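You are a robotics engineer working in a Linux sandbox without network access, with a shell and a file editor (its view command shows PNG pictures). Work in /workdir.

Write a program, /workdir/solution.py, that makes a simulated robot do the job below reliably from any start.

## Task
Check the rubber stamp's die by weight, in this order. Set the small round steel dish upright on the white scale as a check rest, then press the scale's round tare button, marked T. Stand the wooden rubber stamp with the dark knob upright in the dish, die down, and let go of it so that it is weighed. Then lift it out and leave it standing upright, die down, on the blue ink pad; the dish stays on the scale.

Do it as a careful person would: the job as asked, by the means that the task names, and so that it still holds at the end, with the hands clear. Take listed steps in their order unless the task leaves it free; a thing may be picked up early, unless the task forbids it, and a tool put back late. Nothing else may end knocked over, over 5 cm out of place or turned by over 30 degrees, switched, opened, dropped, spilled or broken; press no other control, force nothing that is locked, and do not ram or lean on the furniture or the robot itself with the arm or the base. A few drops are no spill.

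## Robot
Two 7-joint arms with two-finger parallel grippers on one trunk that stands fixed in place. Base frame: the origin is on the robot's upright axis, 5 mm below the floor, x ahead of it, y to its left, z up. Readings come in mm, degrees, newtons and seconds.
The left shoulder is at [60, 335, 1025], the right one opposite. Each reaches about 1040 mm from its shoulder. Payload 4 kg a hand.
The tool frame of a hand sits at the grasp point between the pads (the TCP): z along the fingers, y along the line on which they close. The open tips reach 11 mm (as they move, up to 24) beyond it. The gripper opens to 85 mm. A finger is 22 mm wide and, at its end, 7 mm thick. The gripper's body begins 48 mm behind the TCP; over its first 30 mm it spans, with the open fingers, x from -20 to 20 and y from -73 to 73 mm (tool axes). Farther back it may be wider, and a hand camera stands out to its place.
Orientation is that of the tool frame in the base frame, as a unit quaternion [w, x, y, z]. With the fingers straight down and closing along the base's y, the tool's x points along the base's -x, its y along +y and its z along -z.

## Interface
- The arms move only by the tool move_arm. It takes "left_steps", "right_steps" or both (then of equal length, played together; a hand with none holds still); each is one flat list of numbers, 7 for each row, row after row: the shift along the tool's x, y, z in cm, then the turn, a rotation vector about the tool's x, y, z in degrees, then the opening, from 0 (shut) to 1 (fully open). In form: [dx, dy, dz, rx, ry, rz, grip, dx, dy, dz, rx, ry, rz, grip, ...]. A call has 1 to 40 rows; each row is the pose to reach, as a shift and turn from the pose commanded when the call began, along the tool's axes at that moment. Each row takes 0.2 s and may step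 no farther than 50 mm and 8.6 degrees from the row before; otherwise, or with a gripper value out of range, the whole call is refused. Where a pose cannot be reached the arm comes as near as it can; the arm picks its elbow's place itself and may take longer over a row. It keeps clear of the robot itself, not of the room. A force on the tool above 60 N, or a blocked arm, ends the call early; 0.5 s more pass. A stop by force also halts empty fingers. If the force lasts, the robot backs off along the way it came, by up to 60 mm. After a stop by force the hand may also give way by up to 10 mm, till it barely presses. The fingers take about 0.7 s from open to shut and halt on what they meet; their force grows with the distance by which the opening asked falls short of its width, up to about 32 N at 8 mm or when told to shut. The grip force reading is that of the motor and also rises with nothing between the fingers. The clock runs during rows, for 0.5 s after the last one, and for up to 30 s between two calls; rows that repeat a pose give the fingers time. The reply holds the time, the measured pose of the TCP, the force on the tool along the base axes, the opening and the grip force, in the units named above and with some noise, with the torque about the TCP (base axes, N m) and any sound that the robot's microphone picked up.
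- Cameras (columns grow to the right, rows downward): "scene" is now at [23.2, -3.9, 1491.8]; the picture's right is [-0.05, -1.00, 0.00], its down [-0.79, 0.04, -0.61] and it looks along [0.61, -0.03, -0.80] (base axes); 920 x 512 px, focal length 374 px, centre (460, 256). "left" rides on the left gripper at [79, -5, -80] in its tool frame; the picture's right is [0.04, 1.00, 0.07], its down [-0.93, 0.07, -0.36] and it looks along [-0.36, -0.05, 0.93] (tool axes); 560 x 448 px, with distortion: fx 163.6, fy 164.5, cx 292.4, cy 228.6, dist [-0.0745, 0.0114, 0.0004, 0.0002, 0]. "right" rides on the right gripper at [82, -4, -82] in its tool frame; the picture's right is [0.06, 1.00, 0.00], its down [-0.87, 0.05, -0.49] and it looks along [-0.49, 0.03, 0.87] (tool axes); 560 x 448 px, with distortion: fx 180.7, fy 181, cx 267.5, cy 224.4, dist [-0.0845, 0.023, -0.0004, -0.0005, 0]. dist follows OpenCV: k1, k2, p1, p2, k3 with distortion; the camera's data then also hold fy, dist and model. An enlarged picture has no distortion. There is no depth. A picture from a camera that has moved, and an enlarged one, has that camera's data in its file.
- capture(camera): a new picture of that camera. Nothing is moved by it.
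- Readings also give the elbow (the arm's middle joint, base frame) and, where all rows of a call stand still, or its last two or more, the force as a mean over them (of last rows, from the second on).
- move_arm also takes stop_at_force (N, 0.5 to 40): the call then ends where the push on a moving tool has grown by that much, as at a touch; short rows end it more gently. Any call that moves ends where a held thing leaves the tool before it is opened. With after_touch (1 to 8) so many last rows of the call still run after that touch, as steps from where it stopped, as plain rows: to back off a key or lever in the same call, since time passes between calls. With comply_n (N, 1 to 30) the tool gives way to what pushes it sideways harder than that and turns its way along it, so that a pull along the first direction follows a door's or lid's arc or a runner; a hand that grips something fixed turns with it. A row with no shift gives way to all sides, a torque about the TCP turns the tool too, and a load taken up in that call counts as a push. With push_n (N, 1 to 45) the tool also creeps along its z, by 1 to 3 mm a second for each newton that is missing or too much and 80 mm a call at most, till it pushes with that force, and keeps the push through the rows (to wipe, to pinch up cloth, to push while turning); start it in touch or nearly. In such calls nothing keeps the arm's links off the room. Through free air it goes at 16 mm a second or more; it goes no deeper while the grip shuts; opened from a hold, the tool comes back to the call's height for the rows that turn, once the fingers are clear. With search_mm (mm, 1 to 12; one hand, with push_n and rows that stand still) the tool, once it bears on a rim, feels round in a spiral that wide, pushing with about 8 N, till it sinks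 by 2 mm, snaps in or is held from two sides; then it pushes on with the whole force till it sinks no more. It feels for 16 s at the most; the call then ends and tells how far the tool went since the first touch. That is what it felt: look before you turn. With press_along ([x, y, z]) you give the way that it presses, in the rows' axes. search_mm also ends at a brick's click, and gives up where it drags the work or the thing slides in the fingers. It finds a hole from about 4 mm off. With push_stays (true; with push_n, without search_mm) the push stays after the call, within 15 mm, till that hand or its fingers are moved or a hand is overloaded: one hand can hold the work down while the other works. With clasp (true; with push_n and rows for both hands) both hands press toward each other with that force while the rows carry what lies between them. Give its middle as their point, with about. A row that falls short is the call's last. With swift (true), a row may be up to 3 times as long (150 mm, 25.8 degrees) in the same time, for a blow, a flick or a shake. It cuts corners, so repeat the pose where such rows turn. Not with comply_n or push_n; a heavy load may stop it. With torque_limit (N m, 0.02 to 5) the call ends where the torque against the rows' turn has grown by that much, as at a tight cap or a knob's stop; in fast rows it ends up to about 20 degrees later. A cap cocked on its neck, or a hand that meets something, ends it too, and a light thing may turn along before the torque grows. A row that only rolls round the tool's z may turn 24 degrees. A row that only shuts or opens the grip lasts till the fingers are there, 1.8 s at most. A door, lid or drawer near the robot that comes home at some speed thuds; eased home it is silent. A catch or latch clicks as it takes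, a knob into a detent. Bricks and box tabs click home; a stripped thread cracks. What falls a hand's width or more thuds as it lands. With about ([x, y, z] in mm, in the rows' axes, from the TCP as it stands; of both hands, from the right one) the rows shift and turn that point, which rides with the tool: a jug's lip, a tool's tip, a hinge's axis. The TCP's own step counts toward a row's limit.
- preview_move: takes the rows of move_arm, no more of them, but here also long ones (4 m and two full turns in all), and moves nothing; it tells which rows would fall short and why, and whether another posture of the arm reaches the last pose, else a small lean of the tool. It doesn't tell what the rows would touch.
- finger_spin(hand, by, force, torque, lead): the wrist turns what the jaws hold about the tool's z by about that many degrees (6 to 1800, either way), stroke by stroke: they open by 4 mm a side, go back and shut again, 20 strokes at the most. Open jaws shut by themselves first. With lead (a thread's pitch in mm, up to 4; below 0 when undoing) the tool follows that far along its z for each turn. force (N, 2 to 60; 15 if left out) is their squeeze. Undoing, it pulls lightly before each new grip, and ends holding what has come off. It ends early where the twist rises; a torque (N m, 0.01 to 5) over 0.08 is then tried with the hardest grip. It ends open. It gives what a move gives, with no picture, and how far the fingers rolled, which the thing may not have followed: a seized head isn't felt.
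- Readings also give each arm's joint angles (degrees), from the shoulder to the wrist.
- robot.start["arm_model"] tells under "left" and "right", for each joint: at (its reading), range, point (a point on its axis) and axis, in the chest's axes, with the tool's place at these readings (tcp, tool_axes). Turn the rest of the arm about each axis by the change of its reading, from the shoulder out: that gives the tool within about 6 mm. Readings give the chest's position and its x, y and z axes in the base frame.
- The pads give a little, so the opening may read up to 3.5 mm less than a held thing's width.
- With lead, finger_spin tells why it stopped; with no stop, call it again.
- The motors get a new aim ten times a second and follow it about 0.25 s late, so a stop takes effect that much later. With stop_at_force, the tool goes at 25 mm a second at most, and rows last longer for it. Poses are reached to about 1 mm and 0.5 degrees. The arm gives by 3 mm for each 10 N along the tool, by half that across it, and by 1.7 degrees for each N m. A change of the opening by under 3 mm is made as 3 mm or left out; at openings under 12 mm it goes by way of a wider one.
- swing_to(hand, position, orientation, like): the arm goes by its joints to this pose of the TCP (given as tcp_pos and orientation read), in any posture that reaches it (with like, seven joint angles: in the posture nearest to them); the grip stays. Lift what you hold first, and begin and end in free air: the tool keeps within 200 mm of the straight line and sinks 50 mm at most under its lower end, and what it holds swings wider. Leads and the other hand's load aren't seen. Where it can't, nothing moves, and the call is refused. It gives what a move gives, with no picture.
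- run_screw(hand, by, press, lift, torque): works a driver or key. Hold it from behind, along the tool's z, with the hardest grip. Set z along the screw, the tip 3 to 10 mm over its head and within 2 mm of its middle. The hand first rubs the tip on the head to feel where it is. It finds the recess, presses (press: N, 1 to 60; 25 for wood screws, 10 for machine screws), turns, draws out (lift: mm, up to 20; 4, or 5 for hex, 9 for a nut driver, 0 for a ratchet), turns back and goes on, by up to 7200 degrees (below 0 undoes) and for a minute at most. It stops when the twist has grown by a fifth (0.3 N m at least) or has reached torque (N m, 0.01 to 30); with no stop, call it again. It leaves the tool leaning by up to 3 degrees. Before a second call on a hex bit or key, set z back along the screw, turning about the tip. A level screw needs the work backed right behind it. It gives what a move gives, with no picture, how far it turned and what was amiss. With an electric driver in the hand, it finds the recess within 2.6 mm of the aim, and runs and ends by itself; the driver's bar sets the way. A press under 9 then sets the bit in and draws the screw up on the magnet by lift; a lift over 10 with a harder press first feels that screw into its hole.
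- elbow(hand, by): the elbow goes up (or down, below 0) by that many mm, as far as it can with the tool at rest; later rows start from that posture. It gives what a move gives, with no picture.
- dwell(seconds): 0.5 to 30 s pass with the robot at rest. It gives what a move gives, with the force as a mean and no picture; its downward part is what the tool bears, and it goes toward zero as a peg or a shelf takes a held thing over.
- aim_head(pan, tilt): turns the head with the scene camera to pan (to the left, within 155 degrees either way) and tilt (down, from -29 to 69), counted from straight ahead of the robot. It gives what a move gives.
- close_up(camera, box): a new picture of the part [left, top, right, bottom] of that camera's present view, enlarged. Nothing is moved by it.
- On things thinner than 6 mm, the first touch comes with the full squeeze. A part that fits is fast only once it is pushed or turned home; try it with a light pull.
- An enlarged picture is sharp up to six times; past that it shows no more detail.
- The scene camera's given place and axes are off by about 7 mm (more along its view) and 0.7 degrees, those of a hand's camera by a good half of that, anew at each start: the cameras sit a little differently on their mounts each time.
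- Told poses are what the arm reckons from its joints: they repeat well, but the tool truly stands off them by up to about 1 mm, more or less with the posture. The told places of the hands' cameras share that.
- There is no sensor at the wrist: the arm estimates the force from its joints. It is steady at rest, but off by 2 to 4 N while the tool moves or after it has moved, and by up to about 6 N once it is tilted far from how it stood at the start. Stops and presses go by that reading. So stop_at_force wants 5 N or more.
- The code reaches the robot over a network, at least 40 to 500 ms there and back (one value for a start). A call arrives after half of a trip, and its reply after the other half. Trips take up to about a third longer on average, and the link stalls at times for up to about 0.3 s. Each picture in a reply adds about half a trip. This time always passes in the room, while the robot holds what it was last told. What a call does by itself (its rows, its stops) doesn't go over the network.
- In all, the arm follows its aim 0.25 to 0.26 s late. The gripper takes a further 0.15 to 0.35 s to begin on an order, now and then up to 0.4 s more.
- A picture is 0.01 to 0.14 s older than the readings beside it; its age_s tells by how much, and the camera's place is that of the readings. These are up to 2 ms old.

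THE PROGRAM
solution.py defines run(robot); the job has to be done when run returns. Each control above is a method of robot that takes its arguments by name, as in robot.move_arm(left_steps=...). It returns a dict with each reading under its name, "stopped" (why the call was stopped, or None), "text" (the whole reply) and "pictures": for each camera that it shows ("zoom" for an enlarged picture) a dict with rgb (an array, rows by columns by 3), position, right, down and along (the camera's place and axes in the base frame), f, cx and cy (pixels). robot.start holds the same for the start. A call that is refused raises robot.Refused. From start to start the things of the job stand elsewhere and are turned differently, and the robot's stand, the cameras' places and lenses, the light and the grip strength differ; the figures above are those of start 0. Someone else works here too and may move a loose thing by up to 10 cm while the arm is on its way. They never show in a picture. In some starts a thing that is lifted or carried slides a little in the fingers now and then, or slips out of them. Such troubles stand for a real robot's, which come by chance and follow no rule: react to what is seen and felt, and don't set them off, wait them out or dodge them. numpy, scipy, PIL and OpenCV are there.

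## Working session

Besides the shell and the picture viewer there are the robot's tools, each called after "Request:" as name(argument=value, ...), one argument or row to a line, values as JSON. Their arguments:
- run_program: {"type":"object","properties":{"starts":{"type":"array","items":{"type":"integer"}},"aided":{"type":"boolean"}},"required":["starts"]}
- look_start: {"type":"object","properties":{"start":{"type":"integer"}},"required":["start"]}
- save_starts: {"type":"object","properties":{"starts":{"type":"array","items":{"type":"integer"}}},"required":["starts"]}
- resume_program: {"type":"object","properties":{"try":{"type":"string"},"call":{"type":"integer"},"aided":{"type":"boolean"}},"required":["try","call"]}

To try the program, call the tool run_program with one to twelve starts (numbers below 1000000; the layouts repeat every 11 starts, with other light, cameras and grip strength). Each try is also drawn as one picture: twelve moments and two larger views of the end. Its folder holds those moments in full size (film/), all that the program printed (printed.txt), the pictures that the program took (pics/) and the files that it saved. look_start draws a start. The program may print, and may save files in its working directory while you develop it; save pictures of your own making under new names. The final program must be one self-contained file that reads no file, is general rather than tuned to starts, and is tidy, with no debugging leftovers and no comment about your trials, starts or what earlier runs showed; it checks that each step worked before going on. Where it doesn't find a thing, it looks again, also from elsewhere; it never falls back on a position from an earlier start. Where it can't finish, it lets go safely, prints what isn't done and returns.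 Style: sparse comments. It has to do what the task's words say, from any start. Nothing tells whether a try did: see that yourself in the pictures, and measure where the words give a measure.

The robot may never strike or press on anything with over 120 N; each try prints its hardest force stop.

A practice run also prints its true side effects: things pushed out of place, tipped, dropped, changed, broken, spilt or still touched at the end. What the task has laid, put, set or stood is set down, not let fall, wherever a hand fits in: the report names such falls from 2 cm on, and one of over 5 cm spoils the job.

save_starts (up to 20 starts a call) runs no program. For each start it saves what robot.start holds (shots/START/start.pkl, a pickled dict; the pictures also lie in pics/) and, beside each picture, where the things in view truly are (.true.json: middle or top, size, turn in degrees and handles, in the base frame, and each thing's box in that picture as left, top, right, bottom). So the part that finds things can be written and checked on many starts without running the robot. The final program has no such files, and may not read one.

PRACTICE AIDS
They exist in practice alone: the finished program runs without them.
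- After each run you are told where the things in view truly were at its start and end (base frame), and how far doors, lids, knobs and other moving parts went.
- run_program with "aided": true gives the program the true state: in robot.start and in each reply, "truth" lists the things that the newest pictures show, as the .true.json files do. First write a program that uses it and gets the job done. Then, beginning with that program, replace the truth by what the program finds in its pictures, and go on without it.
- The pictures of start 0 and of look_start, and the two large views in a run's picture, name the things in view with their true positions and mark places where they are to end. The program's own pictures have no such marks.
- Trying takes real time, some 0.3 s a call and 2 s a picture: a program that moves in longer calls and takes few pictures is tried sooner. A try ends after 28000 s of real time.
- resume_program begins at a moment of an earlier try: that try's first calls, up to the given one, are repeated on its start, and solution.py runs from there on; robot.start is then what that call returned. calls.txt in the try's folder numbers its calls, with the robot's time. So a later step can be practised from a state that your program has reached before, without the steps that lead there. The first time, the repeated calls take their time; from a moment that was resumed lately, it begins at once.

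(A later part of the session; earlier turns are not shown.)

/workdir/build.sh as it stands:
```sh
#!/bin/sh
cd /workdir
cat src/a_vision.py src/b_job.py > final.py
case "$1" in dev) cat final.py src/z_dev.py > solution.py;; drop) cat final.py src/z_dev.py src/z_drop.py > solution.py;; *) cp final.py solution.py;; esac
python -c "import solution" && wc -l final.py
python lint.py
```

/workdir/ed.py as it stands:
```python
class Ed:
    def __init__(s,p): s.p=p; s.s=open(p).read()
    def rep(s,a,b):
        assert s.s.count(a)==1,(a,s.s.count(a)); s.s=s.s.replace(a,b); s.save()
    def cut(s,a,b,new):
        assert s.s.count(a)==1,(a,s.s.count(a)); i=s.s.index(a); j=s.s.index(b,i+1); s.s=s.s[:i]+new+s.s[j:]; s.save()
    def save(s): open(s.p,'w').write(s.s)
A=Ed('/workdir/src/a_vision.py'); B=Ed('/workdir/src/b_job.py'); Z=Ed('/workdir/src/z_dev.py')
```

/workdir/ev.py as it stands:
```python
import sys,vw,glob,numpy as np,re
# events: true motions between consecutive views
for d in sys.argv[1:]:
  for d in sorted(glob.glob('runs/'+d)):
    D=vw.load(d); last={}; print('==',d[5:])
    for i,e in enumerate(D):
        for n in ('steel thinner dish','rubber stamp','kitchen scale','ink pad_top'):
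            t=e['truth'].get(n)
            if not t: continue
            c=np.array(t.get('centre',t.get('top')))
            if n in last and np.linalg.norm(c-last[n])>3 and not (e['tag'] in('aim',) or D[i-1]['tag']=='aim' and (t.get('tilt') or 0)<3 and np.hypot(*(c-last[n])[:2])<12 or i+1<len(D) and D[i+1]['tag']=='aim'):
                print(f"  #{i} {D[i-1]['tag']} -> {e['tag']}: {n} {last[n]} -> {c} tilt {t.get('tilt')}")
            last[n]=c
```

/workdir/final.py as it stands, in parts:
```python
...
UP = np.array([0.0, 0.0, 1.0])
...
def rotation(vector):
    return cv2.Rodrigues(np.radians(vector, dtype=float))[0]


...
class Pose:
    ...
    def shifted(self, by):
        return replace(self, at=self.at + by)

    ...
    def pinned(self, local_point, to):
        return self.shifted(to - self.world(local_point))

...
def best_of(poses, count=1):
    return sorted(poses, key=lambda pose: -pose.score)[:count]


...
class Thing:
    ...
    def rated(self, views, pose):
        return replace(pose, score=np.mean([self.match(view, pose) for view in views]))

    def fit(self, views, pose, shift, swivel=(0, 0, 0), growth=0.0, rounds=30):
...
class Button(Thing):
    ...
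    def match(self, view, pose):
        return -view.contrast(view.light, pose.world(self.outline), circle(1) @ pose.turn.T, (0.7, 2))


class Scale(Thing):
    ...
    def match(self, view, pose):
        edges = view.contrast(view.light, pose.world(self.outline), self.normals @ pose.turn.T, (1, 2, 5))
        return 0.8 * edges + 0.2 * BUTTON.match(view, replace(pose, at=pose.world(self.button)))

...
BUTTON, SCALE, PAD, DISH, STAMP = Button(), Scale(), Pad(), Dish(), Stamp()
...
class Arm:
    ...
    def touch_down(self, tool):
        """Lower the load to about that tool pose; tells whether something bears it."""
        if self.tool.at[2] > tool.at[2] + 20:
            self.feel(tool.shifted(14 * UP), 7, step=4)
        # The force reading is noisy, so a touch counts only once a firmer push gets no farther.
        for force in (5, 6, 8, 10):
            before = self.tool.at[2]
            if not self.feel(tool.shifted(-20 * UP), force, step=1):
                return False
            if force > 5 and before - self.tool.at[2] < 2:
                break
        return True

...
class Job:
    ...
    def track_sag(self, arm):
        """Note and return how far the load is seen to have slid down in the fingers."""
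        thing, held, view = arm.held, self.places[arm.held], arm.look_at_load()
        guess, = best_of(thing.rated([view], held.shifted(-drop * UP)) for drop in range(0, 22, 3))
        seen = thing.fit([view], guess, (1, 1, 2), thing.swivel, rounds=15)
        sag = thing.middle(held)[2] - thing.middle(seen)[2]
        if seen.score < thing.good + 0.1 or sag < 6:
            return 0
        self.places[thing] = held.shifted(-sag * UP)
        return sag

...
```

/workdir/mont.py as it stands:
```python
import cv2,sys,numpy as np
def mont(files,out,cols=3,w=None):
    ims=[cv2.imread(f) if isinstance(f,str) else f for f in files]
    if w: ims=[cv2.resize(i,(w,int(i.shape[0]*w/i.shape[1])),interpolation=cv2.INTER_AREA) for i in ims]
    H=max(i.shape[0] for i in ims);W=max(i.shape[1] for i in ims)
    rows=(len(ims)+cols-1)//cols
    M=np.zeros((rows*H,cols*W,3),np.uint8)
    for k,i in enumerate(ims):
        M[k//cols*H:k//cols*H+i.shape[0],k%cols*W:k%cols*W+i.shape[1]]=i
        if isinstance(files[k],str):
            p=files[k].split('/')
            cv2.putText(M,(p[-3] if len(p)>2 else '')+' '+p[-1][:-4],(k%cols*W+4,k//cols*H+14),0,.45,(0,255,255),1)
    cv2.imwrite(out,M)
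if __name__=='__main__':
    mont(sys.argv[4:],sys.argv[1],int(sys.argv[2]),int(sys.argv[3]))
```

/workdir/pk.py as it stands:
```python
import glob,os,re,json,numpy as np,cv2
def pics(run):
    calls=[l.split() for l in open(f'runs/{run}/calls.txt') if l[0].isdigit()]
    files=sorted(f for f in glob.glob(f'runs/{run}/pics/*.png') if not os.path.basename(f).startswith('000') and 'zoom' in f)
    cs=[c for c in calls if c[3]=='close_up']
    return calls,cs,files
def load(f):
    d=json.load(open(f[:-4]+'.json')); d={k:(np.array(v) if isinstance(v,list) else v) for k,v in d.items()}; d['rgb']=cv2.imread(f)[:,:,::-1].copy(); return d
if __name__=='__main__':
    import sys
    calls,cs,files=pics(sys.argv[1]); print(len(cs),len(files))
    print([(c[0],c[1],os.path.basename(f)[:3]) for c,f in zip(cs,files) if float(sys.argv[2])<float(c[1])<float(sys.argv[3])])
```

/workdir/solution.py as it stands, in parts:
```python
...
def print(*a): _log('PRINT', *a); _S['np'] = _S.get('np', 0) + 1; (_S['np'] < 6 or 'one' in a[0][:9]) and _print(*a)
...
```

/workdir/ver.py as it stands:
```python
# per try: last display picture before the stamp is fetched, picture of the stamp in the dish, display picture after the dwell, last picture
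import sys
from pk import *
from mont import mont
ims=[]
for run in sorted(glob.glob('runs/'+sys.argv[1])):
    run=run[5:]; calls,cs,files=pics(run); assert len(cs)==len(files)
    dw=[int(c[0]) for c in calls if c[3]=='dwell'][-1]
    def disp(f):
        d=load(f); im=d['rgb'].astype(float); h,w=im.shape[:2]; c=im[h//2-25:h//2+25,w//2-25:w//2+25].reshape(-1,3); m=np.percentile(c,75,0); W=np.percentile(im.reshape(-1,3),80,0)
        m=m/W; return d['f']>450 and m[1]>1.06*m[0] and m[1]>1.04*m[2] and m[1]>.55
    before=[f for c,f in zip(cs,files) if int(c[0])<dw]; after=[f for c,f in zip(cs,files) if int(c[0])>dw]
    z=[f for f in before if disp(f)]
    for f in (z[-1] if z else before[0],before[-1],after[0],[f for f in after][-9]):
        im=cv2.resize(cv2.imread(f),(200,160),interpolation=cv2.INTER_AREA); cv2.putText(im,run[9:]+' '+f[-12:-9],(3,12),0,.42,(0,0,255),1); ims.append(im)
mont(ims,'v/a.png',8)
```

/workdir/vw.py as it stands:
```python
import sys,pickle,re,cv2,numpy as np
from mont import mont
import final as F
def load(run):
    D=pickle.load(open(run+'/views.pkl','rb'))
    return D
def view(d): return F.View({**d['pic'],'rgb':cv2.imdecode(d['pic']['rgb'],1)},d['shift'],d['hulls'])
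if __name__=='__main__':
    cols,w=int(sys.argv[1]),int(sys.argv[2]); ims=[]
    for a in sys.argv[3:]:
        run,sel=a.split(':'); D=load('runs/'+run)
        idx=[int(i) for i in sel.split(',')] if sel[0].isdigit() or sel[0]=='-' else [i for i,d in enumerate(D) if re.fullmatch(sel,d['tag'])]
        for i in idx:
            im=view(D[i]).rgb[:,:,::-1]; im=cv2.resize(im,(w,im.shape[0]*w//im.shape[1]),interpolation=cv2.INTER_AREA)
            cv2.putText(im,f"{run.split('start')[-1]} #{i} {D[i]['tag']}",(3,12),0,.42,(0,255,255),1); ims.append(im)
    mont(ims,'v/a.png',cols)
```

Request:
run_program(
  starts=[110,111,112,113,114,115,116,117,118,119,120,31009],
  aided=true,
)

```text
start 110: the program ran to its end; ended at 454 s after 264 calls; force stops 0; side effects: none; picture: runs/024_start110/film.png
truly, at the start (base frame, mm): steel thinner dish middle [647.0, -511.0, 775.0], turned -57.0 degrees; kitchen scale middle [661.0, -125.0, 764.0], turned -90.0 degrees; kitchen scale tare button middle [575.0, -180.0, 774.0], slid to -0.0 (shut 0.0, open 2.0); rubber stamp middle [574.0, 107.0, 794.0], turned 100.0 degrees; ink pad top [676.0, 427.0, 769.0], turned 87.0 degrees
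truly, at the end (base frame, mm): steel thinner dish middle [670.0, -125.0, 793.0], turned -13.0 degrees; kitchen scale middle [661.0, -125.0, 764.0], turned -90.0 degrees; kitchen scale tare button middle [575.0, -180.0, 774.0], slid to -0.0 (shut 0.0, open 2.0); rubber stamp middle [677.0, 425.0, 808.0], turned 87.0 degrees; ink pad top [676.0, 427.0, 769.0], turned 87.0 degrees; ink pad middle [641.0, 429.0, 763.0], turned 87.0 degrees
truly, parts that move: kitchen scale tare button slides from 0 (shut) to 2 (open) mm: -0 at the start, -0 to 1.3 on the way, -0 at the end; left bench drawer slides from 0 (shut) to 320 (open) mm: 0 at the start, 0 to 0 on the way, 0 at the end
Setback: the dish is no longer where it was
Done.

start 111: the program ran to its end; ended at 360 s after 242 calls; force stops 0; side effects: none; picture: runs/024_start111/film.png
truly, at the start (base frame, mm): steel thinner dish middle [742.0, -510.0, 777.0], turned -11.0 degrees; kitchen scale middle [638.0, -187.0, 766.0], turned 76.0 degrees; rubber stamp middle [686.0, -25.0, 796.0], turned 15.0 degrees; ink pad top [635.0, 206.0, 771.0], turned -123.0 degrees; ink pad middle [665.0, 186.0, 765.0], turned -123.0 degrees; cardboard disc middle [582.0, -894.0, 758.0], turned -109.0 degrees; wooden ink paddle middle [508.0, -1065.0, 872.0], turned -97.0 degrees; paddle tin middle [479.0, -1061.0, 812.0], turned -97.0 degrees; rubber band middle [652.0, -837.0, 759.0]; rubber band middle [661.0, -848.0, 758.0]; rubber band middle [671.0, -847.0, 758.0]
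truly, at the end (base frame, mm): steel thinner dish middle [631.0, -185.0, 795.0], turned 23.0 degrees; kitchen scale middle [638.0, -187.0, 766.0], turned 76.0 degrees; rubber stamp middle [633.0, 205.0, 810.0], turned 56.0 degrees; ink pad top [635.0, 206.0, 771.0], turned -123.0 degrees; ink pad middle [665.0, 186.0, 765.0], turned -123.0 degrees
truly, parts that move: kitchen scale tare button slides from 0 (shut) to 2 (open) mm: -0 at the start, -0 to 1.2 on the way, -0 at the end; left bench drawer slides from 0 (shut) to 320 (open) mm: 0 at the start, 0 to 0 on the way, 0 at the end
Done.

start 112: the program ran to its end; ended at 513 s after 266 calls; force stops 0; side effects: none; picture: runs/024_start112/film.png
truly, at the start (base frame, mm): steel thinner dish middle [789.0, -289.0, 762.0], turned 119.0 degrees; kitchen scale middle [692.0, -49.0, 750.0], turned -90.0 degrees; kitchen scale tare button middle [605.0, -103.0, 761.0], slid to -0.0 (shut 0.0, open 2.0); rubber stamp middle [676.0, 266.0, 780.0], turned 46.0 degrees; ink pad top [749.0, 600.0, 755.0], turned 84.0 degrees; wooden ink paddle middle [719.0, -869.0, 857.0], turned -86.0 degrees; paddle tin middle [690.0, -871.0, 796.0], turned -86.0 degrees; left bench drawer middle [743.0, 182.0, 588.0], slid to 0.0 (shut 0.0, open 320.0)
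truly, at the end (base frame, mm): steel thinner dish middle [705.0, -50.0, 780.0], turned 136.0 degrees; kitchen scale middle [692.0, -49.0, 750.0], turned -90.0 degrees; kitchen scale tare button middle [605.0, -103.0, 761.0], slid to -0.0 (shut 0.0, open 2.0); rubber stamp middle [750.0, 598.0, 795.0], turned 83.0 degrees; ink pad top [749.0, 600.0, 756.0], turned 84.0 degrees
truly, parts that move: kitchen scale tare button slides from 0 (shut) to 2 (open) mm: -0 at the start, -0 to -0 on the way, -0 at the end; left bench drawer slides from 0 (shut) to 320 (open) mm: 0 at the start, 0 to 0 on the way, 0 at the end
Done.

start 113: the program ran to its end; ended at 491 s after 303 calls; force stops 0; side effects: none; picture: runs/024_start113/film.png
truly, at the start (base frame, mm): steel thinner dish middle [805.0, -356.0, 778.0], turned -37.0 degrees; kitchen scale middle [655.0, -26.0, 767.0], turned 27.0 degrees; kitchen scale tare button middle [742.0, -78.0, 777.0], slid to -0.0 (shut 0.0, open 2.0); rubber stamp middle [608.0, 406.0, 797.0], turned -137.0 degrees; ink pad top [674.0, 569.0, 772.0], turned 76.0 degrees; cardboard disc middle [776.0, -712.0, 760.0], turned 81.0 degrees; wooden ink paddle middle [756.0, -897.0, 873.0], turned -83.0 degrees
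truly, at the end (base frame, mm): steel thinner dish middle [653.0, -18.0, 796.0], turned -1.0 degrees; kitchen scale middle [655.0, -26.0, 767.0], turned 27.0 degrees; kitchen scale tare button middle [742.0, -78.0, 777.0], slid to -0.0 (shut 0.0, open 2.0); rubber stamp middle [673.0, 567.0, 811.0], turned -105.0 degrees; ink pad top [674.0, 569.0, 772.0], turned 76.0 degrees
truly, parts that move: kitchen scale tare button slides from 0 (shut) to 2 (open) mm: -0 at the start, -0 to 1.3 on the way, -0 at the end; left bench drawer slides from 0 (shut) to 320 (open) mm: 0 at the start, 0 to 0 on the way, 0 at the end
Setback: the dish slipped out of the fingers
Setback: the stamp slipped out of the fingers
Done.

start 114: the program ran to its end; ended at 378 s after 257 calls; force stops 0; side effects: none; picture: runs/024_start114/film.png
truly, at the start (base frame, mm): steel thinner dish middle [821.0, -362.0, 777.0], turned 0.0 degrees; kitchen scale middle [708.0, -26.0, 766.0], turned 159.0 degrees; kitchen scale tare button middle [688.0, 74.0, 776.0], slid to -0.0 (shut 0.0, open 2.0); rubber stamp middle [641.0, 209.0, 796.0], turned 25.0 degrees; ink pad top [602.0, 269.0, 771.0], turned 21.0 degrees; ink pad middle [589.0, 303.0, 765.0], turned 21.0 degrees; left bench drawer middle [671.0, 115.0, 603.0], slid to 0.0 (shut 0.0, open 320.0)
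truly, at the end (base frame, mm): steel thinner dish middle [706.0, -32.0, 795.0], turned -7.0 degrees; kitchen scale middle [708.0, -26.0, 766.0], turned 159.0 degrees; kitchen scale tare button middle [688.0, 74.0, 776.0], slid to -0.0 (shut 0.0, open 2.0); rubber stamp middle [602.0, 268.0, 810.0], turned 22.0 degrees; ink pad top [602.0, 269.0, 771.0], turned 21.0 degrees; ink pad middle [589.0, 303.0, 765.0], turned 21.0 degrees
truly, parts that move: kitchen scale tare button slides from 0 (shut) to 2 (open) mm: -0 at the start, -0 to 1.5 on the way, -0 at the end; left bench drawer slides from 0 (shut) to 320 (open) mm: 0 at the start, 0 to 0 on the way, 0 at the end; press lamp switch turns from -12 (shut) to 12 (open) degrees: -12 at the start, -12 to -12 on the way, -12 at the end
Setback: the dish is no longer where it was
Done.

start 115: the program ran to its end; ended at 356 s after 241 calls; force stops 0; side effects: none; picture: runs/024_start115/film.png
truly, at the start (base frame, mm): steel thinner dish middle [720.0, -408.0, 768.0], turned 27.0 degrees; kitchen scale middle [794.0, -10.0, 757.0], turned -66.0 degrees; kitchen scale tare button middle [738.0, -94.0, 767.0], slid to -0.0 (shut 0.0, open 2.0); rubber stamp middle [631.0, 233.0, 786.0], turned -122.0 degrees; ink pad top [651.0, 435.0, 761.0], turned 125.0 degrees; ink pad middle [622.0, 414.0, 756.0], turned 125.0 degrees
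truly, at the end (base frame, mm): steel thinner dish middle [803.0, -8.0, 786.0], turned 91.0 degrees; kitchen scale middle [794.0, -9.0, 757.0], turned -66.0 degrees; kitchen scale tare button middle [738.0, -94.0, 767.0], slid to -0.0 (shut 0.0, open 2.0); rubber stamp middle [650.0, 437.0, 801.0], turned -55.0 degrees; ink pad top [651.0, 435.0, 762.0], turned 125.0 degrees; ink pad middle [622.0, 414.0, 756.0], turned 125.0 degrees
truly, parts that move: kitchen scale tare button slides from 0 (shut) to 2 (open) mm: -0 at the start, -0 to 1.3 on the way, -0 at the end; left bench drawer slides from 0 (shut) to 320 (open) mm: 0 at the start, 0 to 0 on the way, 0 at the end
Done.

start 116: the program ran to its end; ended at 473 s after 256 calls; force stops 0; side effects: none; picture: runs/024_start116/film.png
truly, at the start (base frame, mm): steel thinner dish middle [760.0, -346.0, 766.0], turned 7.0 degrees; kitchen scale middle [776.0, 24.0, 756.0], turned -154.0 degrees; kitchen scale tare button middle [689.0, 77.0, 765.0], slid to -0.0 (shut 0.0, open 2.0); rubber stamp middle [749.0, 305.0, 785.0], turned -132.0 degrees; ink pad top [668.0, 354.0, 760.0], turned 65.0 degrees; ink pad middle [635.0, 369.0, 754.0], turned 65.0 degrees; wooden ink paddle middle [668.0, -895.0, 861.0], turned -88.0 degrees; paddle tin middle [640.0, -896.0, 801.0], turned -88.0 degrees
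truly, at the end (base frame, mm): steel thinner dish middle [780.0, 16.0, 785.0], turned 70.0 degrees; kitchen scale middle [776.0, 23.0, 756.0], turned -155.0 degrees; kitchen scale tare button middle [689.0, 77.0, 765.0], slid to -0.0 (shut 0.0, open 2.0); rubber stamp middle [667.0, 352.0, 799.0], turned -115.0 degrees; ink pad top [668.0, 354.0, 760.0], turned 65.0 degrees; ink pad middle [635.0, 369.0, 754.0], turned 65.0 degrees
truly, parts that move: kitchen scale tare button slides from 0 (shut) to 2 (open) mm: -0 at the start, -0 to -0 on the way, -0 at the end; left bench drawer slides from 0 (shut) to 320 (open) mm: 0 at the start, 0 to 0 on the way, 0 at the end
Setback: the dish is no longer where it was
Done.

start 117: the program ran to its end; ended at 649 s after 376 calls; force stops 0; side effects: none; picture: runs/024_start117/film.png
truly, at the start (base frame, mm): steel thinner dish middle [703.0, -302.0, 761.0], turned -20.0 degrees; kitchen scale middle [671.0, -62.0, 750.0], turned -6.0 degrees; kitchen scale tare button middle [716.0, -154.0, 760.0], slid to -0.0 (shut 0.0, open 2.0); rubber stamp middle [661.0, 163.0, 780.0], turned 78.0 degrees; ink pad top [741.0, 371.0, 755.0], turned 120.0 degrees; ink pad middle [710.0, 353.0, 749.0], turned 120.0 degrees
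truly, at the end (base frame, mm): steel thinner dish middle [672.0, -55.0, 779.0], turned -1.0 degrees; kitchen scale middle [671.0, -62.0, 750.0], turned -6.0 degrees; kitchen scale tare button middle [716.0, -154.0, 760.0], slid to -0.0 (shut 0.0, open 2.0); rubber stamp middle [741.0, 372.0, 794.0], turned -59.0 degrees; ink pad top [741.0, 371.0, 755.0], turned 120.0 degrees
truly, parts that move: kitchen scale tare button slides from 0 (shut) to 2 (open) mm: -0 at the start, -0 to 1.9 on the way, -0 at the end; left bench drawer slides from 0 (shut) to 320 (open) mm: 0 at the start, 0 to 0 on the way, 0 at the end
Setback: the stamp slipped out of the fingers
Setback: the stamp had toppled
Setback: the stamp had toppled
Done.

start 118: the program ran to its end; ended at 441 s after 257 calls; force stops 0; side effects: none; picture: runs/024_start118/film.png
truly, at the start (base frame, mm): steel thinner dish middle [628.0, -378.0, 779.0], turned 77.0 degrees; kitchen scale middle [665.0, -16.0, 768.0], turned -85.0 degrees; kitchen scale tare button middle [584.0, -78.0, 778.0], slid to -0.0 (shut 0.0, open 2.0); rubber stamp middle [733.0, 264.0, 798.0], turned 120.0 degrees; ink pad top [615.0, 398.0, 773.0], turned -103.0 degrees; ink pad middle [650.0, 390.0, 767.0], turned -103.0 degrees; checked cloth middle [858.0, -163.0, 761.0], its own corners [[814.0, -33.0, 761.0], [814.0, -301.0, 761.0], [789.0, -275.0, 763.0], [836.0, -19.0, 762.0]], 50% lying open
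truly, at the end (base frame, mm): steel thinner dish middle [675.0, -16.0, 797.0], turned 107.0 degrees; kitchen scale middle [665.0, -16.0, 768.0], turned -85.0 degrees; kitchen scale tare button middle [584.0, -78.0, 778.0], slid to -0.0 (shut 0.0, open 2.0); rubber stamp middle [614.0, 397.0, 812.0], turned 77.0 degrees; ink pad top [615.0, 398.0, 773.0], turned -103.0 degrees; ink pad middle [650.0, 390.0, 767.0], turned -103.0 degrees
truly, parts that move: kitchen scale tare button slides from 0 (shut) to 2 (open) mm: -0 at the start, -0 to 1.8 on the way, -0 at the end; left bench drawer slides from 0 (shut) to 320 (open) mm: 0 at the start, 0 to 0 on the way, 0 at the end
Setback: the dish is no longer where it was
Done.

start 119: the program ran to its end; ended at 351 s after 232 calls; force stops 0; side effects: none; picture: runs/024_start119/film.png
truly, at the start (base frame, mm): steel thinner dish middle [696.0, -451.0, 778.0], turned 139.0 degrees; kitchen scale middle [654.0, -106.0, 767.0], turned -93.0 degrees; kitchen scale tare button middle [565.0, -156.0, 777.0], slid to -0.0 (shut 0.0, open 2.0); rubber stamp middle [677.0, 78.0, 797.0], turned 136.0 degrees; ink pad top [611.0, 255.0, 772.0], turned 9.0 degrees; ink pad middle [605.0, 291.0, 766.0], turned 9.0 degrees; wooden ink paddle middle [622.0, -969.0, 873.0], turned -89.0 degrees; paddle tin middle [594.0, -970.0, 813.0], turned -89.0 degrees; cardboard disc middle [660.0, -795.0, 760.0], turned -104.0 degrees
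truly, at the end (base frame, mm): steel thinner dish middle [663.0, -107.0, 796.0], turned 162.0 degrees; kitchen scale middle [654.0, -106.0, 767.0], turned -93.0 degrees; kitchen scale tare button middle [565.0, -156.0, 777.0], slid to -0.0 (shut 0.0, open 2.0); rubber stamp middle [610.0, 255.0, 811.0], turned -171.0 degrees; ink pad top [611.0, 255.0, 772.0], turned 9.0 degrees; ink pad middle [605.0, 291.0, 766.0], turned 9.0 degrees
truly, parts that move: kitchen scale tare button slides from 0 (shut) to 2 (open) mm: -0 at the start, -0 to 1.2 on the way, -0 at the end; left bench drawer slides from 0 (shut) to 320 (open) mm: 0 at the start, 0 to 0 on the way, 0 at the end
Done.

start 120: the program ran to its end; ended at 344 s after 235 calls; force stops 0; side effects: none; picture: runs/024_start120/film.png
truly, at the start (base frame, mm): steel thinner dish middle [697.0, -225.0, 776.0], turned -170.0 degrees; kitchen scale middle [681.0, -25.0, 765.0], turned -25.0 degrees; kitchen scale tare button middle [695.0, -126.0, 775.0], slid to -0.0 (shut 0.0, open 2.0); rubber stamp middle [727.0, 234.0, 795.0], turned -112.0 degrees; ink pad top [614.0, 465.0, 770.0], turned 176.0 degrees
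truly, at the end (base frame, mm): steel thinner dish middle [686.0, -17.0, 794.0], turned -148.0 degrees; kitchen scale middle [681.0, -25.0, 765.0], turned -25.0 degrees; kitchen scale tare button middle [695.0, -126.0, 775.0], slid to -0.0 (shut 0.0, open 2.0); rubber stamp middle [612.0, 466.0, 809.0], turned 176.0 degrees; ink pad top [614.0, 465.0, 770.0], turned 176.0 degrees; ink pad middle [611.0, 430.0, 764.0], turned 176.0 degrees
truly, parts that move: kitchen scale tare button slides from 0 (shut) to 2 (open) mm: -0 at the start, -0 to 0.4 on the way, -0 at the end; left bench drawer slides from 0 (shut) to 320 (open) mm: 0 at the start, 0 to 0 on the way, 0 at the end
Done.

start 31009: the program ran to its end; ended at 507 s after 246 calls; force stops 0; side effects: none; picture: runs/024_start31009/film.png
truly, at the start (base frame, mm): steel thinner dish middle [647.0, -511.0, 775.0], turned -57.0 degrees; kitchen scale middle [661.0, -125.0, 764.0], turned -90.0 degrees; kitchen scale tare button middle [575.0, -180.0, 774.0], slid to -0.0 (shut 0.0, open 2.0); rubber stamp middle [574.0, 107.0, 794.0], turned 100.0 degrees; ink pad top [676.0, 427.0, 769.0], turned 87.0 degrees; checked cloth middle [823.0, -191.0, 758.0], its own corners [[790.0, -59.0, 758.0], [769.0, -326.0, 758.0], [745.0, -297.0, 759.0], [813.0, -46.0, 759.0]], 50% lying open; rubber band middle [707.0, -665.0, 757.0]; rubber band middle [722.0, -692.0, 756.0]
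truly, at the end (base frame, mm): steel thinner dish middle [669.0, -125.0, 793.0], turned -12.0 degrees; kitchen scale middle [661.0, -125.0, 764.0], turned -90.0 degrees; kitchen scale tare button middle [575.0, -180.0, 774.0], slid to -0.0 (shut 0.0, open 2.0); rubber stamp middle [677.0, 425.0, 808.0], turned 87.0 degrees; ink pad top [676.0, 427.0, 769.0], turned 87.0 degrees; ink pad middle [641.0, 429.0, 763.0], turned 87.0 degrees
truly, parts that move: kitchen scale tare button slides from 0 (shut) to 2 (open) mm: -0 at the start, -0 to 1.7 on the way, -0 at the end; left bench drawer slides from 0 (shut) to 320 (open) mm: 0 at the start, 0 to 0 on the way, 0 at the end; press lamp switch turns from -12 (shut) to 12 (open) degrees: -12 at the start, -12 to -12 on the way, -12 at the end
Done.
```

```bash
cd /workdir && cp final.py solution.py; cat > t27.py <<'EOF'
import glob,re,numpy as np,sys
for run in sorted(glob.glob('runs/'+sys.argv[1])):
    o=[]
    for l in open(run+'/log.txt'):
        if ' pick ' in l: o.append('|'+l.split()[2][0])
        if m:=re.search(r'FOOL (\S+)',l): o.append('F%.0f'%float(m[1]))
        if m:=re.search(r'SAG (\S+) .* err \[(.*)\]',l): o.append((f'S{float(m[1]):.0f}:' if float(m[1]) else '')+'%.0f'%float(m[2].split()[2]))
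        if re.search(r' el [lr] ',l): o.append('E')
    print(run[14:],' '.join(o))
EOF
python t27.py '024_*'; grep -lE "leant|hardest press|blocked" runs/024*/log.txt; python js.py 024; python ev.py '024_start117' '024_start113' '024_start112'; grep -n "slipped" runs/024_start117/log.txt
```

```text
110 |d |d 0 -1 -0 -1 -0 -0 |s F14 S13:3 2 4 3 3 |s -1 -1 -2 -1 -1 -0 -1 -0 -1
111 |d F13 S15:-3 -3 -2 -3 -3 -2 -2 |s F11 S14:-3 -3 -3 -3 -4 |s -0 -1 -0 -0 -1 -1 0 0 -0 -1
112 |d F16 S21:-8 -8 -7 -7 -7 -7 |s F12 S13:0 0 0 1 0 |s 1 1 1 2 1 1 2 1 S13:-12
113 |d |d F15 S16:-1 -1 -0 -1 -0 -1 |s 4 3 3 3 4 3 |s F12 S13:0 -0 -0 4 4 |s F12 S11:1 3 3 2 2
114 |d |d F13 S16:-4 -3 -3 -3 -3 -3 -2 |s -0 -1 -0 -1 -0 -0 -0 0 |s F15 S19:-1 -3 -2 -1 -1 -1 -1 2 2
115 |d 0 1 0 1 1 -0 |s E F13 S10:4 5 4 4 5 |s 1 1 0 1 0 1 1 1 1
116 |d |d 0 0 -1 0 -1 -0 -1 |s 1 0 0 1 0 -0 |s 1 2 3 2 2 2 2 1 2
117 |d 0 0 -0 -0 0 -0 -0 |s F16 S16:0 1 0 1 2 |s F15 S16:1 1 1 1 0 |s F15 |s F11 |s 1 2 2
118 |d |d F14 S32:-1 -1 -1 -1 0 |s 2 2 2 2 3 |s F12 S14:0 -0 -1 0 -0 -1 -0 -1 -0
119 |d -0 -0 -0 -0 0 |s 1 2 2 1 1 |s F14 S17:-3 -1 -2 -1 -2 -1 -2
120 |d F12 S14:-2 -2 -2 -2 -2 -2 |s F12 S11:0 0 1 1 1 1 |s 1 0 1 1 1 1 1 1
31009 |d F14 S17:-2 -2 -1 -3 -1 |s 0 -0 -0 0 0 |s 1 2 -0 1 1 0 -0 E 0
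start110 | l J3  -30    0 J5    4   30 J6   31   64 J7  -39    6 Ez 1230 Ey  474 b   29 | r J3  -38   38 J5   12   28 J6   20   59 J7 -104   18 Ez 1248 Ey  431 b   18
start111 | l J3  -20  -13 J5   13   16 J6   30   34 J7  -13   -3 Ez 1381 Ey  321 b   29 | r J3  -25   12 J5   10   24 J6   24   64 J7  -46    3 Ez 1206 Ey  429 b   23
start112 | l J3  -49   12 J5   32   50 J6   21   70 J7 -106    0 Ez 1224 Ey  575 b   15 | r J3  -35  -10 J5   18   29 J6   24   62 J7  -26    8 Ez 1221 Ey  384 b   21
start113 | l J3  -49    4 J5   29   51 J6   28   67 J7 -114   -3 Ez 1282 Ey  527 b   22 | r J3  -27  -11 J5   16   30 J6   24   68 J7  -24   -9 Ez 1215 Ey  385 b   23
start114 | l J3  -26  -13 J5   13   24 J6   23   56 J7  -21    8 Ez 1256 Ey  396 b   22 | r J3  -27    7 J5   15   29 J6   25   56 J7  -46   12 Ez 1168 Ey  406 b   24
start115 | l J3  -47   32 J5  -32   16 J6   13   49 J7  -18   85 Ez 1208 Ey  496 b   10 | r J3  -27   11 J5   18   32 J6   20   52 J7  -57   -8 Ez 1212 Ey  420 b   18
start116 | l J3  -22    2 J5    1   31 J6   17   62 J7  -28   13 Ez 1211 Ey  394 b   16 | r J3  -17   22 J5    5   21 J6   23   56 J7  -58    3 Ez 1225 Ey  351 b   22
start117 | l J3  -28   88 J5  -41   42 J6  -12   86 J7  -70   63 Ez  962 Ey  379 b  -16 | r J3  -40  -10 J5   15   32 J6   25   71 J7  -35   33 Ez 1162 Ey  400 b   23
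start118 | l J3  -22    3 J5    6   19 J6   23   56 J7  -40   15 Ez 1278 Ey  436 b   23 | r J3  -26   -8 J5   15   32 J6   22   58 J7  -36   -6 Ez 1276 Ey  423 b   20
start119 | l J3  -24   -7 J5   13   25 J6   22   58 J7  -26   -6 Ez 1252 Ey  354 b   21 | r J3  -38   -6 J5   14   25 J6   19   57 J7  -30   14 Ez 1250 Ey  432 b   18
start120 | l J3  -22   16 J5    0   13 J6   24   63 J7  -52   31 Ez 1250 Ey  483 b   24 | r J3  -28  -16 J5   20   30 J6   25   58 J7  -30   -7 Ez 1259 Ey  347 b   23
art31009 | l J3  -34    1 J5    4   30 J6   21   64 J7  -38   23 Ez 1228 Ey  487 b   19 | r J3  -26   41 J5   14   27 J6   21   50 J7  -92   -7 Ez 1301 Ey  438 b   19
== 024_start117
  #18 confirm dish -> carry: steel thinner dish [ 703. -302.  761.] -> [ 702. -280.  791.] tilt 1
  #19 carry -> carry: steel thinner dish [ 702. -280.  791.] -> [ 697. -244.  800.] tilt 1
  #20 carry -> carry: steel thinner dish [ 697. -244.  800.] -> [ 694. -209.  800.] tilt 1
  #21 carry -> carry: steel thinner dish [ 694. -209.  800.] -> [ 688. -174.  801.] tilt 1
  #22 carry -> carry: steel thinner dish [ 688. -174.  801.] -> [ 684. -139.  800.] tilt 1
  #23 carry -> carry: steel thinner dish [ 684. -139.  800.] -> [ 680. -103.  801.] tilt 1
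  #24 carry -> carry: steel thinner dish [ 680. -103.  801.] -> [676. -68. 800.] tilt 1
  #66 confirm stamp -> carry: rubber stamp [661. 163. 780.] -> [663. 106. 795.] tilt 0
  #67 carry -> carry: rubber stamp [663. 106. 795.] -> [665.  71. 836.] tilt 0
  #68 carry -> carry: rubber stamp [665.  71. 836.] -> [666.  37. 861.] tilt 0
  #69 carry -> carry: rubber stamp [666.  37. 861.] -> [668.   4. 860.] tilt 0
  #70 carry -> carry: rubber stamp [668.   4. 860.] -> [669. -31. 859.] tilt 0
  #91 confirm stamp -> carry: rubber stamp [673. -55. 802.] -> [673. -56. 843.] tilt 0
  #92 carry -> carry: rubber stamp [673. -56. 843.] -> [676. -33. 860.] tilt 0
  #93 carry -> carry: rubber stamp [676. -33. 860.] -> [682.   2. 860.] tilt 0
  #94 carry -> carry: rubber stamp [682.   2. 860.] -> [689.  36. 859.] tilt 0
  #95 carry -> carry: rubber stamp [689.  36. 859.] -> [694.  72. 837.] tilt 0
  #96 carry -> inspect ink pad: rubber stamp [694.  72. 837.] -> [646. 103. 756.] tilt 91
  #110 aim -> inspect stamp: rubber stamp [661. 157. 773.] -> [661. 160. 756.] tilt 91
  #145 confirm stamp -> carry: rubber stamp [665. 158. 780.] -> [709. 281. 810.] tilt 0
  #146 carry -> carry: rubber stamp [709. 281. 810.] -> [721. 316. 816.] tilt 0
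  #147 carry -> carry: rubber stamp [721. 316. 816.] -> [734. 350. 816.] tilt 0
== 024_start113
  #18 confirm dish -> inspect scale: steel thinner dish [ 805. -356.  778.] -> [ 795. -331.  778.] tilt 0
  #27 confirm dish -> carry: steel thinner dish [ 795. -331.  778.] -> [ 741. -211.  794.] tilt 1
  #28 carry -> carry: steel thinner dish [ 741. -211.  794.] -> [ 726. -178.  820.] tilt 1
  #29 carry -> carry: steel thinner dish [ 726. -178.  820.] -> [ 711. -146.  819.] tilt 1
  #30 carry -> carry: steel thinner dish [ 711. -146.  819.] -> [ 696. -114.  820.] tilt 1
  #31 carry -> carry: steel thinner dish [ 696. -114.  820.] -> [681. -80. 819.] tilt 1
  #32 carry -> carry: steel thinner dish [681. -80. 819.] -> [665. -49. 820.] tilt 2
  #74 confirm stamp -> carry: rubber stamp [608. 406. 797.] -> [632. 170. 824.] tilt 0
  #75 carry -> carry: rubber stamp [632. 170. 824.] -> [636. 136. 833.] tilt 0
  #76 carry -> carry: rubber stamp [636. 136. 833.] -> [640. 100. 854.] tilt 0
  #77 carry -> carry: rubber stamp [640. 100. 854.] -> [643.  65. 873.] tilt 0
  #78 carry -> carry: rubber stamp [643.  65. 873.] -> [648.  29. 874.] tilt 0
  #79 carry -> carry: rubber stamp [648.  29. 874.] -> [651.  -7. 875.] tilt 0
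  #100 confirm stamp -> carry: rubber stamp [654. -19. 819.] -> [654. -19. 864.] tilt 0
  #101 carry -> carry: rubber stamp [654. -19. 864.] -> [654.   6. 877.] tilt 0
  #102 carry -> carry: rubber stamp [654.   6. 877.] -> [656.  41. 877.] tilt 0
  #103 carry -> carry: rubber stamp [656.  41. 877.] -> [657.  77. 874.] tilt 0
  #104 carry -> carry: rubber stamp [657.  77. 874.] -> [659. 113. 843.] tilt 0
  #105 carry -> inspect ink pad: rubber stamp [659. 113. 843.] -> [665. 326. 797.] tilt 0
  #118 confirm stamp -> carry: rubber stamp [665. 326. 797.] -> [668. 420. 815.] tilt 0
  #119 carry -> carry: rubber stamp [668. 420. 815.] -> [669. 453. 826.] tilt 0
  #120 carry -> carry: rubber stamp [669. 453. 826.] -> [670. 488. 830.] tilt 0
  #121 carry -> carry: rubber stamp [670. 488. 830.] -> [671. 521. 830.] tilt 0
  #122 carry -> carry: rubber stamp [671. 521. 830.] -> [672. 556. 831.] tilt 0
== 024_start112
  #18 confirm dish -> carry: steel thinner dish [ 789. -289.  762.] -> [ 771. -236.  776.] tilt 2
  #19 carry -> carry: steel thinner dish [ 771. -236.  776.] -> [ 759. -203.  807.] tilt 2
  #20 carry -> carry: steel thinner dish [ 759. -203.  807.] -> [ 748. -170.  807.] tilt 2
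  #21 carry -> carry: steel thinner dish [ 748. -170.  807.] -> [ 734. -138.  808.] tilt 2
  #22 carry -> carry: steel thinner dish [ 734. -138.  808.] -> [ 723. -105.  807.] tilt 2
  #23 carry -> carry: steel thinner dish [ 723. -105.  807.] -> [711. -72. 808.] tilt 2
  #75 confirm stamp -> carry: rubber stamp [676. 266. 780.] -> [691. 103. 796.] tilt 0
  #76 carry -> carry: rubber stamp [691. 103. 796.] -> [694.  68. 839.] tilt 0
  #77 carry -> carry: rubber stamp [694.  68. 839.] -> [696.  34. 859.] tilt 0
  #78 carry -> carry: rubber stamp [696.  34. 859.] -> [701.  -3. 859.] tilt 0
  #79 carry -> carry: rubber stamp [701.  -3. 859.] -> [704. -36. 859.] tilt 0
  #100 confirm stamp -> carry: rubber stamp [709. -52. 802.] -> [709. -52. 859.] tilt 0
  #101 carry -> carry: rubber stamp [709. -52. 859.] -> [710. -29. 859.] tilt 0
  #102 carry -> carry: rubber stamp [710. -29. 859.] -> [713.   7. 859.] tilt 0
  #103 carry -> carry: rubber stamp [713.   7. 859.] -> [715.  42. 859.] tilt 0
  #104 carry -> carry: rubber stamp [715.  42. 859.] -> [717.  77. 835.] tilt 0
  #105 carry -> carry: rubber stamp [717.  77. 835.] -> [740. 468. 808.] tilt 0
  #106 carry -> carry: rubber stamp [740. 468. 808.] -> [742. 505. 815.] tilt 0
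  #107 carry -> carry: rubber stamp [742. 505. 815.] -> [744. 541. 814.] tilt 0
  #108 carry -> carry: rubber stamp [744. 541. 814.] -> [746. 575. 815.] tilt 0
263: 338.1 PRINT Setback: the stamp slipped out of the fingers
```

```bash
cd /workdir && grep -E "SAG|aim|fit #1(09|10)" runs/024_start112/log.txt | tail -6 | tr -s ' '; python vw.py 3 400 024_start112:106,107,108; cat > t28.py <<'EOF'
import vw,re,numpy as np
from final import *
D=vw.load('runs/024_start112')
L=[l for l in open('runs/024_start112/log.txt') if 'SAG' in l][-2:]
for i,l,up in zip((107,108),L,(0,13)):
    m=re.search(r'stamp \[(.*?)\] y(\S+) t\S+ s(\S+)',l); c=np.array(m[1].split(),float)+up*UP
    held=Pose(c,rotation(float(m[2])*UP),float(m[3])).pinned((0,0,39),c); v=vw.view(D[i])
    print([round(float(STAMP.match(v,held.shifted(-d*UP))),2) for d in range(0,22,3)])
    print([round(float(STAMP.fit([v],held.shifted(-d*UP),(1,1,0),STAMP.swivel,rounds=10).score),2) for d in range(0,22,3)])
EOF
python t28.py
```

```text
 442.1 SAG 0 stamp [741.9 503.8 816.6] y81 t0 s0.988 q0.81 | y80.0 t0 err [-0.1 -1.2 1.6]
 444.8 SAG 0 stamp [744.3 540.9 815. ] y83 t0 s0.988 q0.81 | y82.0 t0 err [ 0.3 -0.1 1. ]
 447.6 SAG 13.0 stamp [746. 574.1 803.3] y83 t0 s0.988 q0.81 | y83.0 t0 err [ 0. -0.9 -11.7]
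 451.4 fit #109 ink pad [750.8 600.3 755.1] y85 t0 s0.973 q0.89 | y84.0 tNone err [1.8 0.3 0.1]
 451.4 aim
 451.4 fit #110 stamp [747.2 600.4 815.2] y86 t2 s0.988 q0.74 | y84.0 t0 err [ 0.2 1.4 -11.8]
[0.82, 0.71, 0.65, 0.67, 0.68, 0.63, 0.58, 0.55]
[0.84, 0.83, 0.81, 0.7, 0.71, 0.7, 0.7, 0.69]
[0.66, 0.65, 0.66, 0.64, 0.69, 0.67, 0.63, 0.59]
[0.83, 0.82, 0.82, 0.73, 0.74, 0.74, 0.74, 0.73]
```

View /workdir/v/a.png

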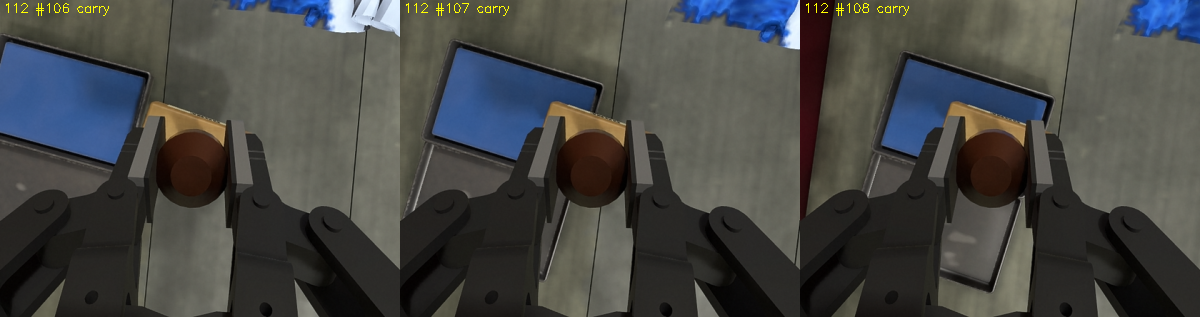

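```bash
cd /workdir && cat > e44.py <<'EOF'
from ed import *
B.rep('''        guess, = best_of(thing.rated([view], held.shifted(-drop * UP)) for drop in range(0, 22, 3))
        seen = thing.fit([view], guess, (1, 1, 2), thing.swivel, rounds=15)
''','''        seen, = best_of(thing.fit([view], held.shifted(-drop * UP), (1, 1, 2), thing.swivel, rounds=10)
                        for drop in (0, 8, 16))
''')
B.rep("tool.shifted(-20 * UP), force","tool.shifted(-25 * UP), force")
EOF
python e44.py && ./build.sh && cmp final.py solution.py && md5sum solution.py && python ver.py '018_*'
```

```text
1146 final.py
NAME varied 328
NAME votes 466
NAME drawbacks 960
NAME votes 462
NAME varied 326
NAME trouble 785
5f551e1428a8baad5651f6cc6a72d0e3  solution.py
```

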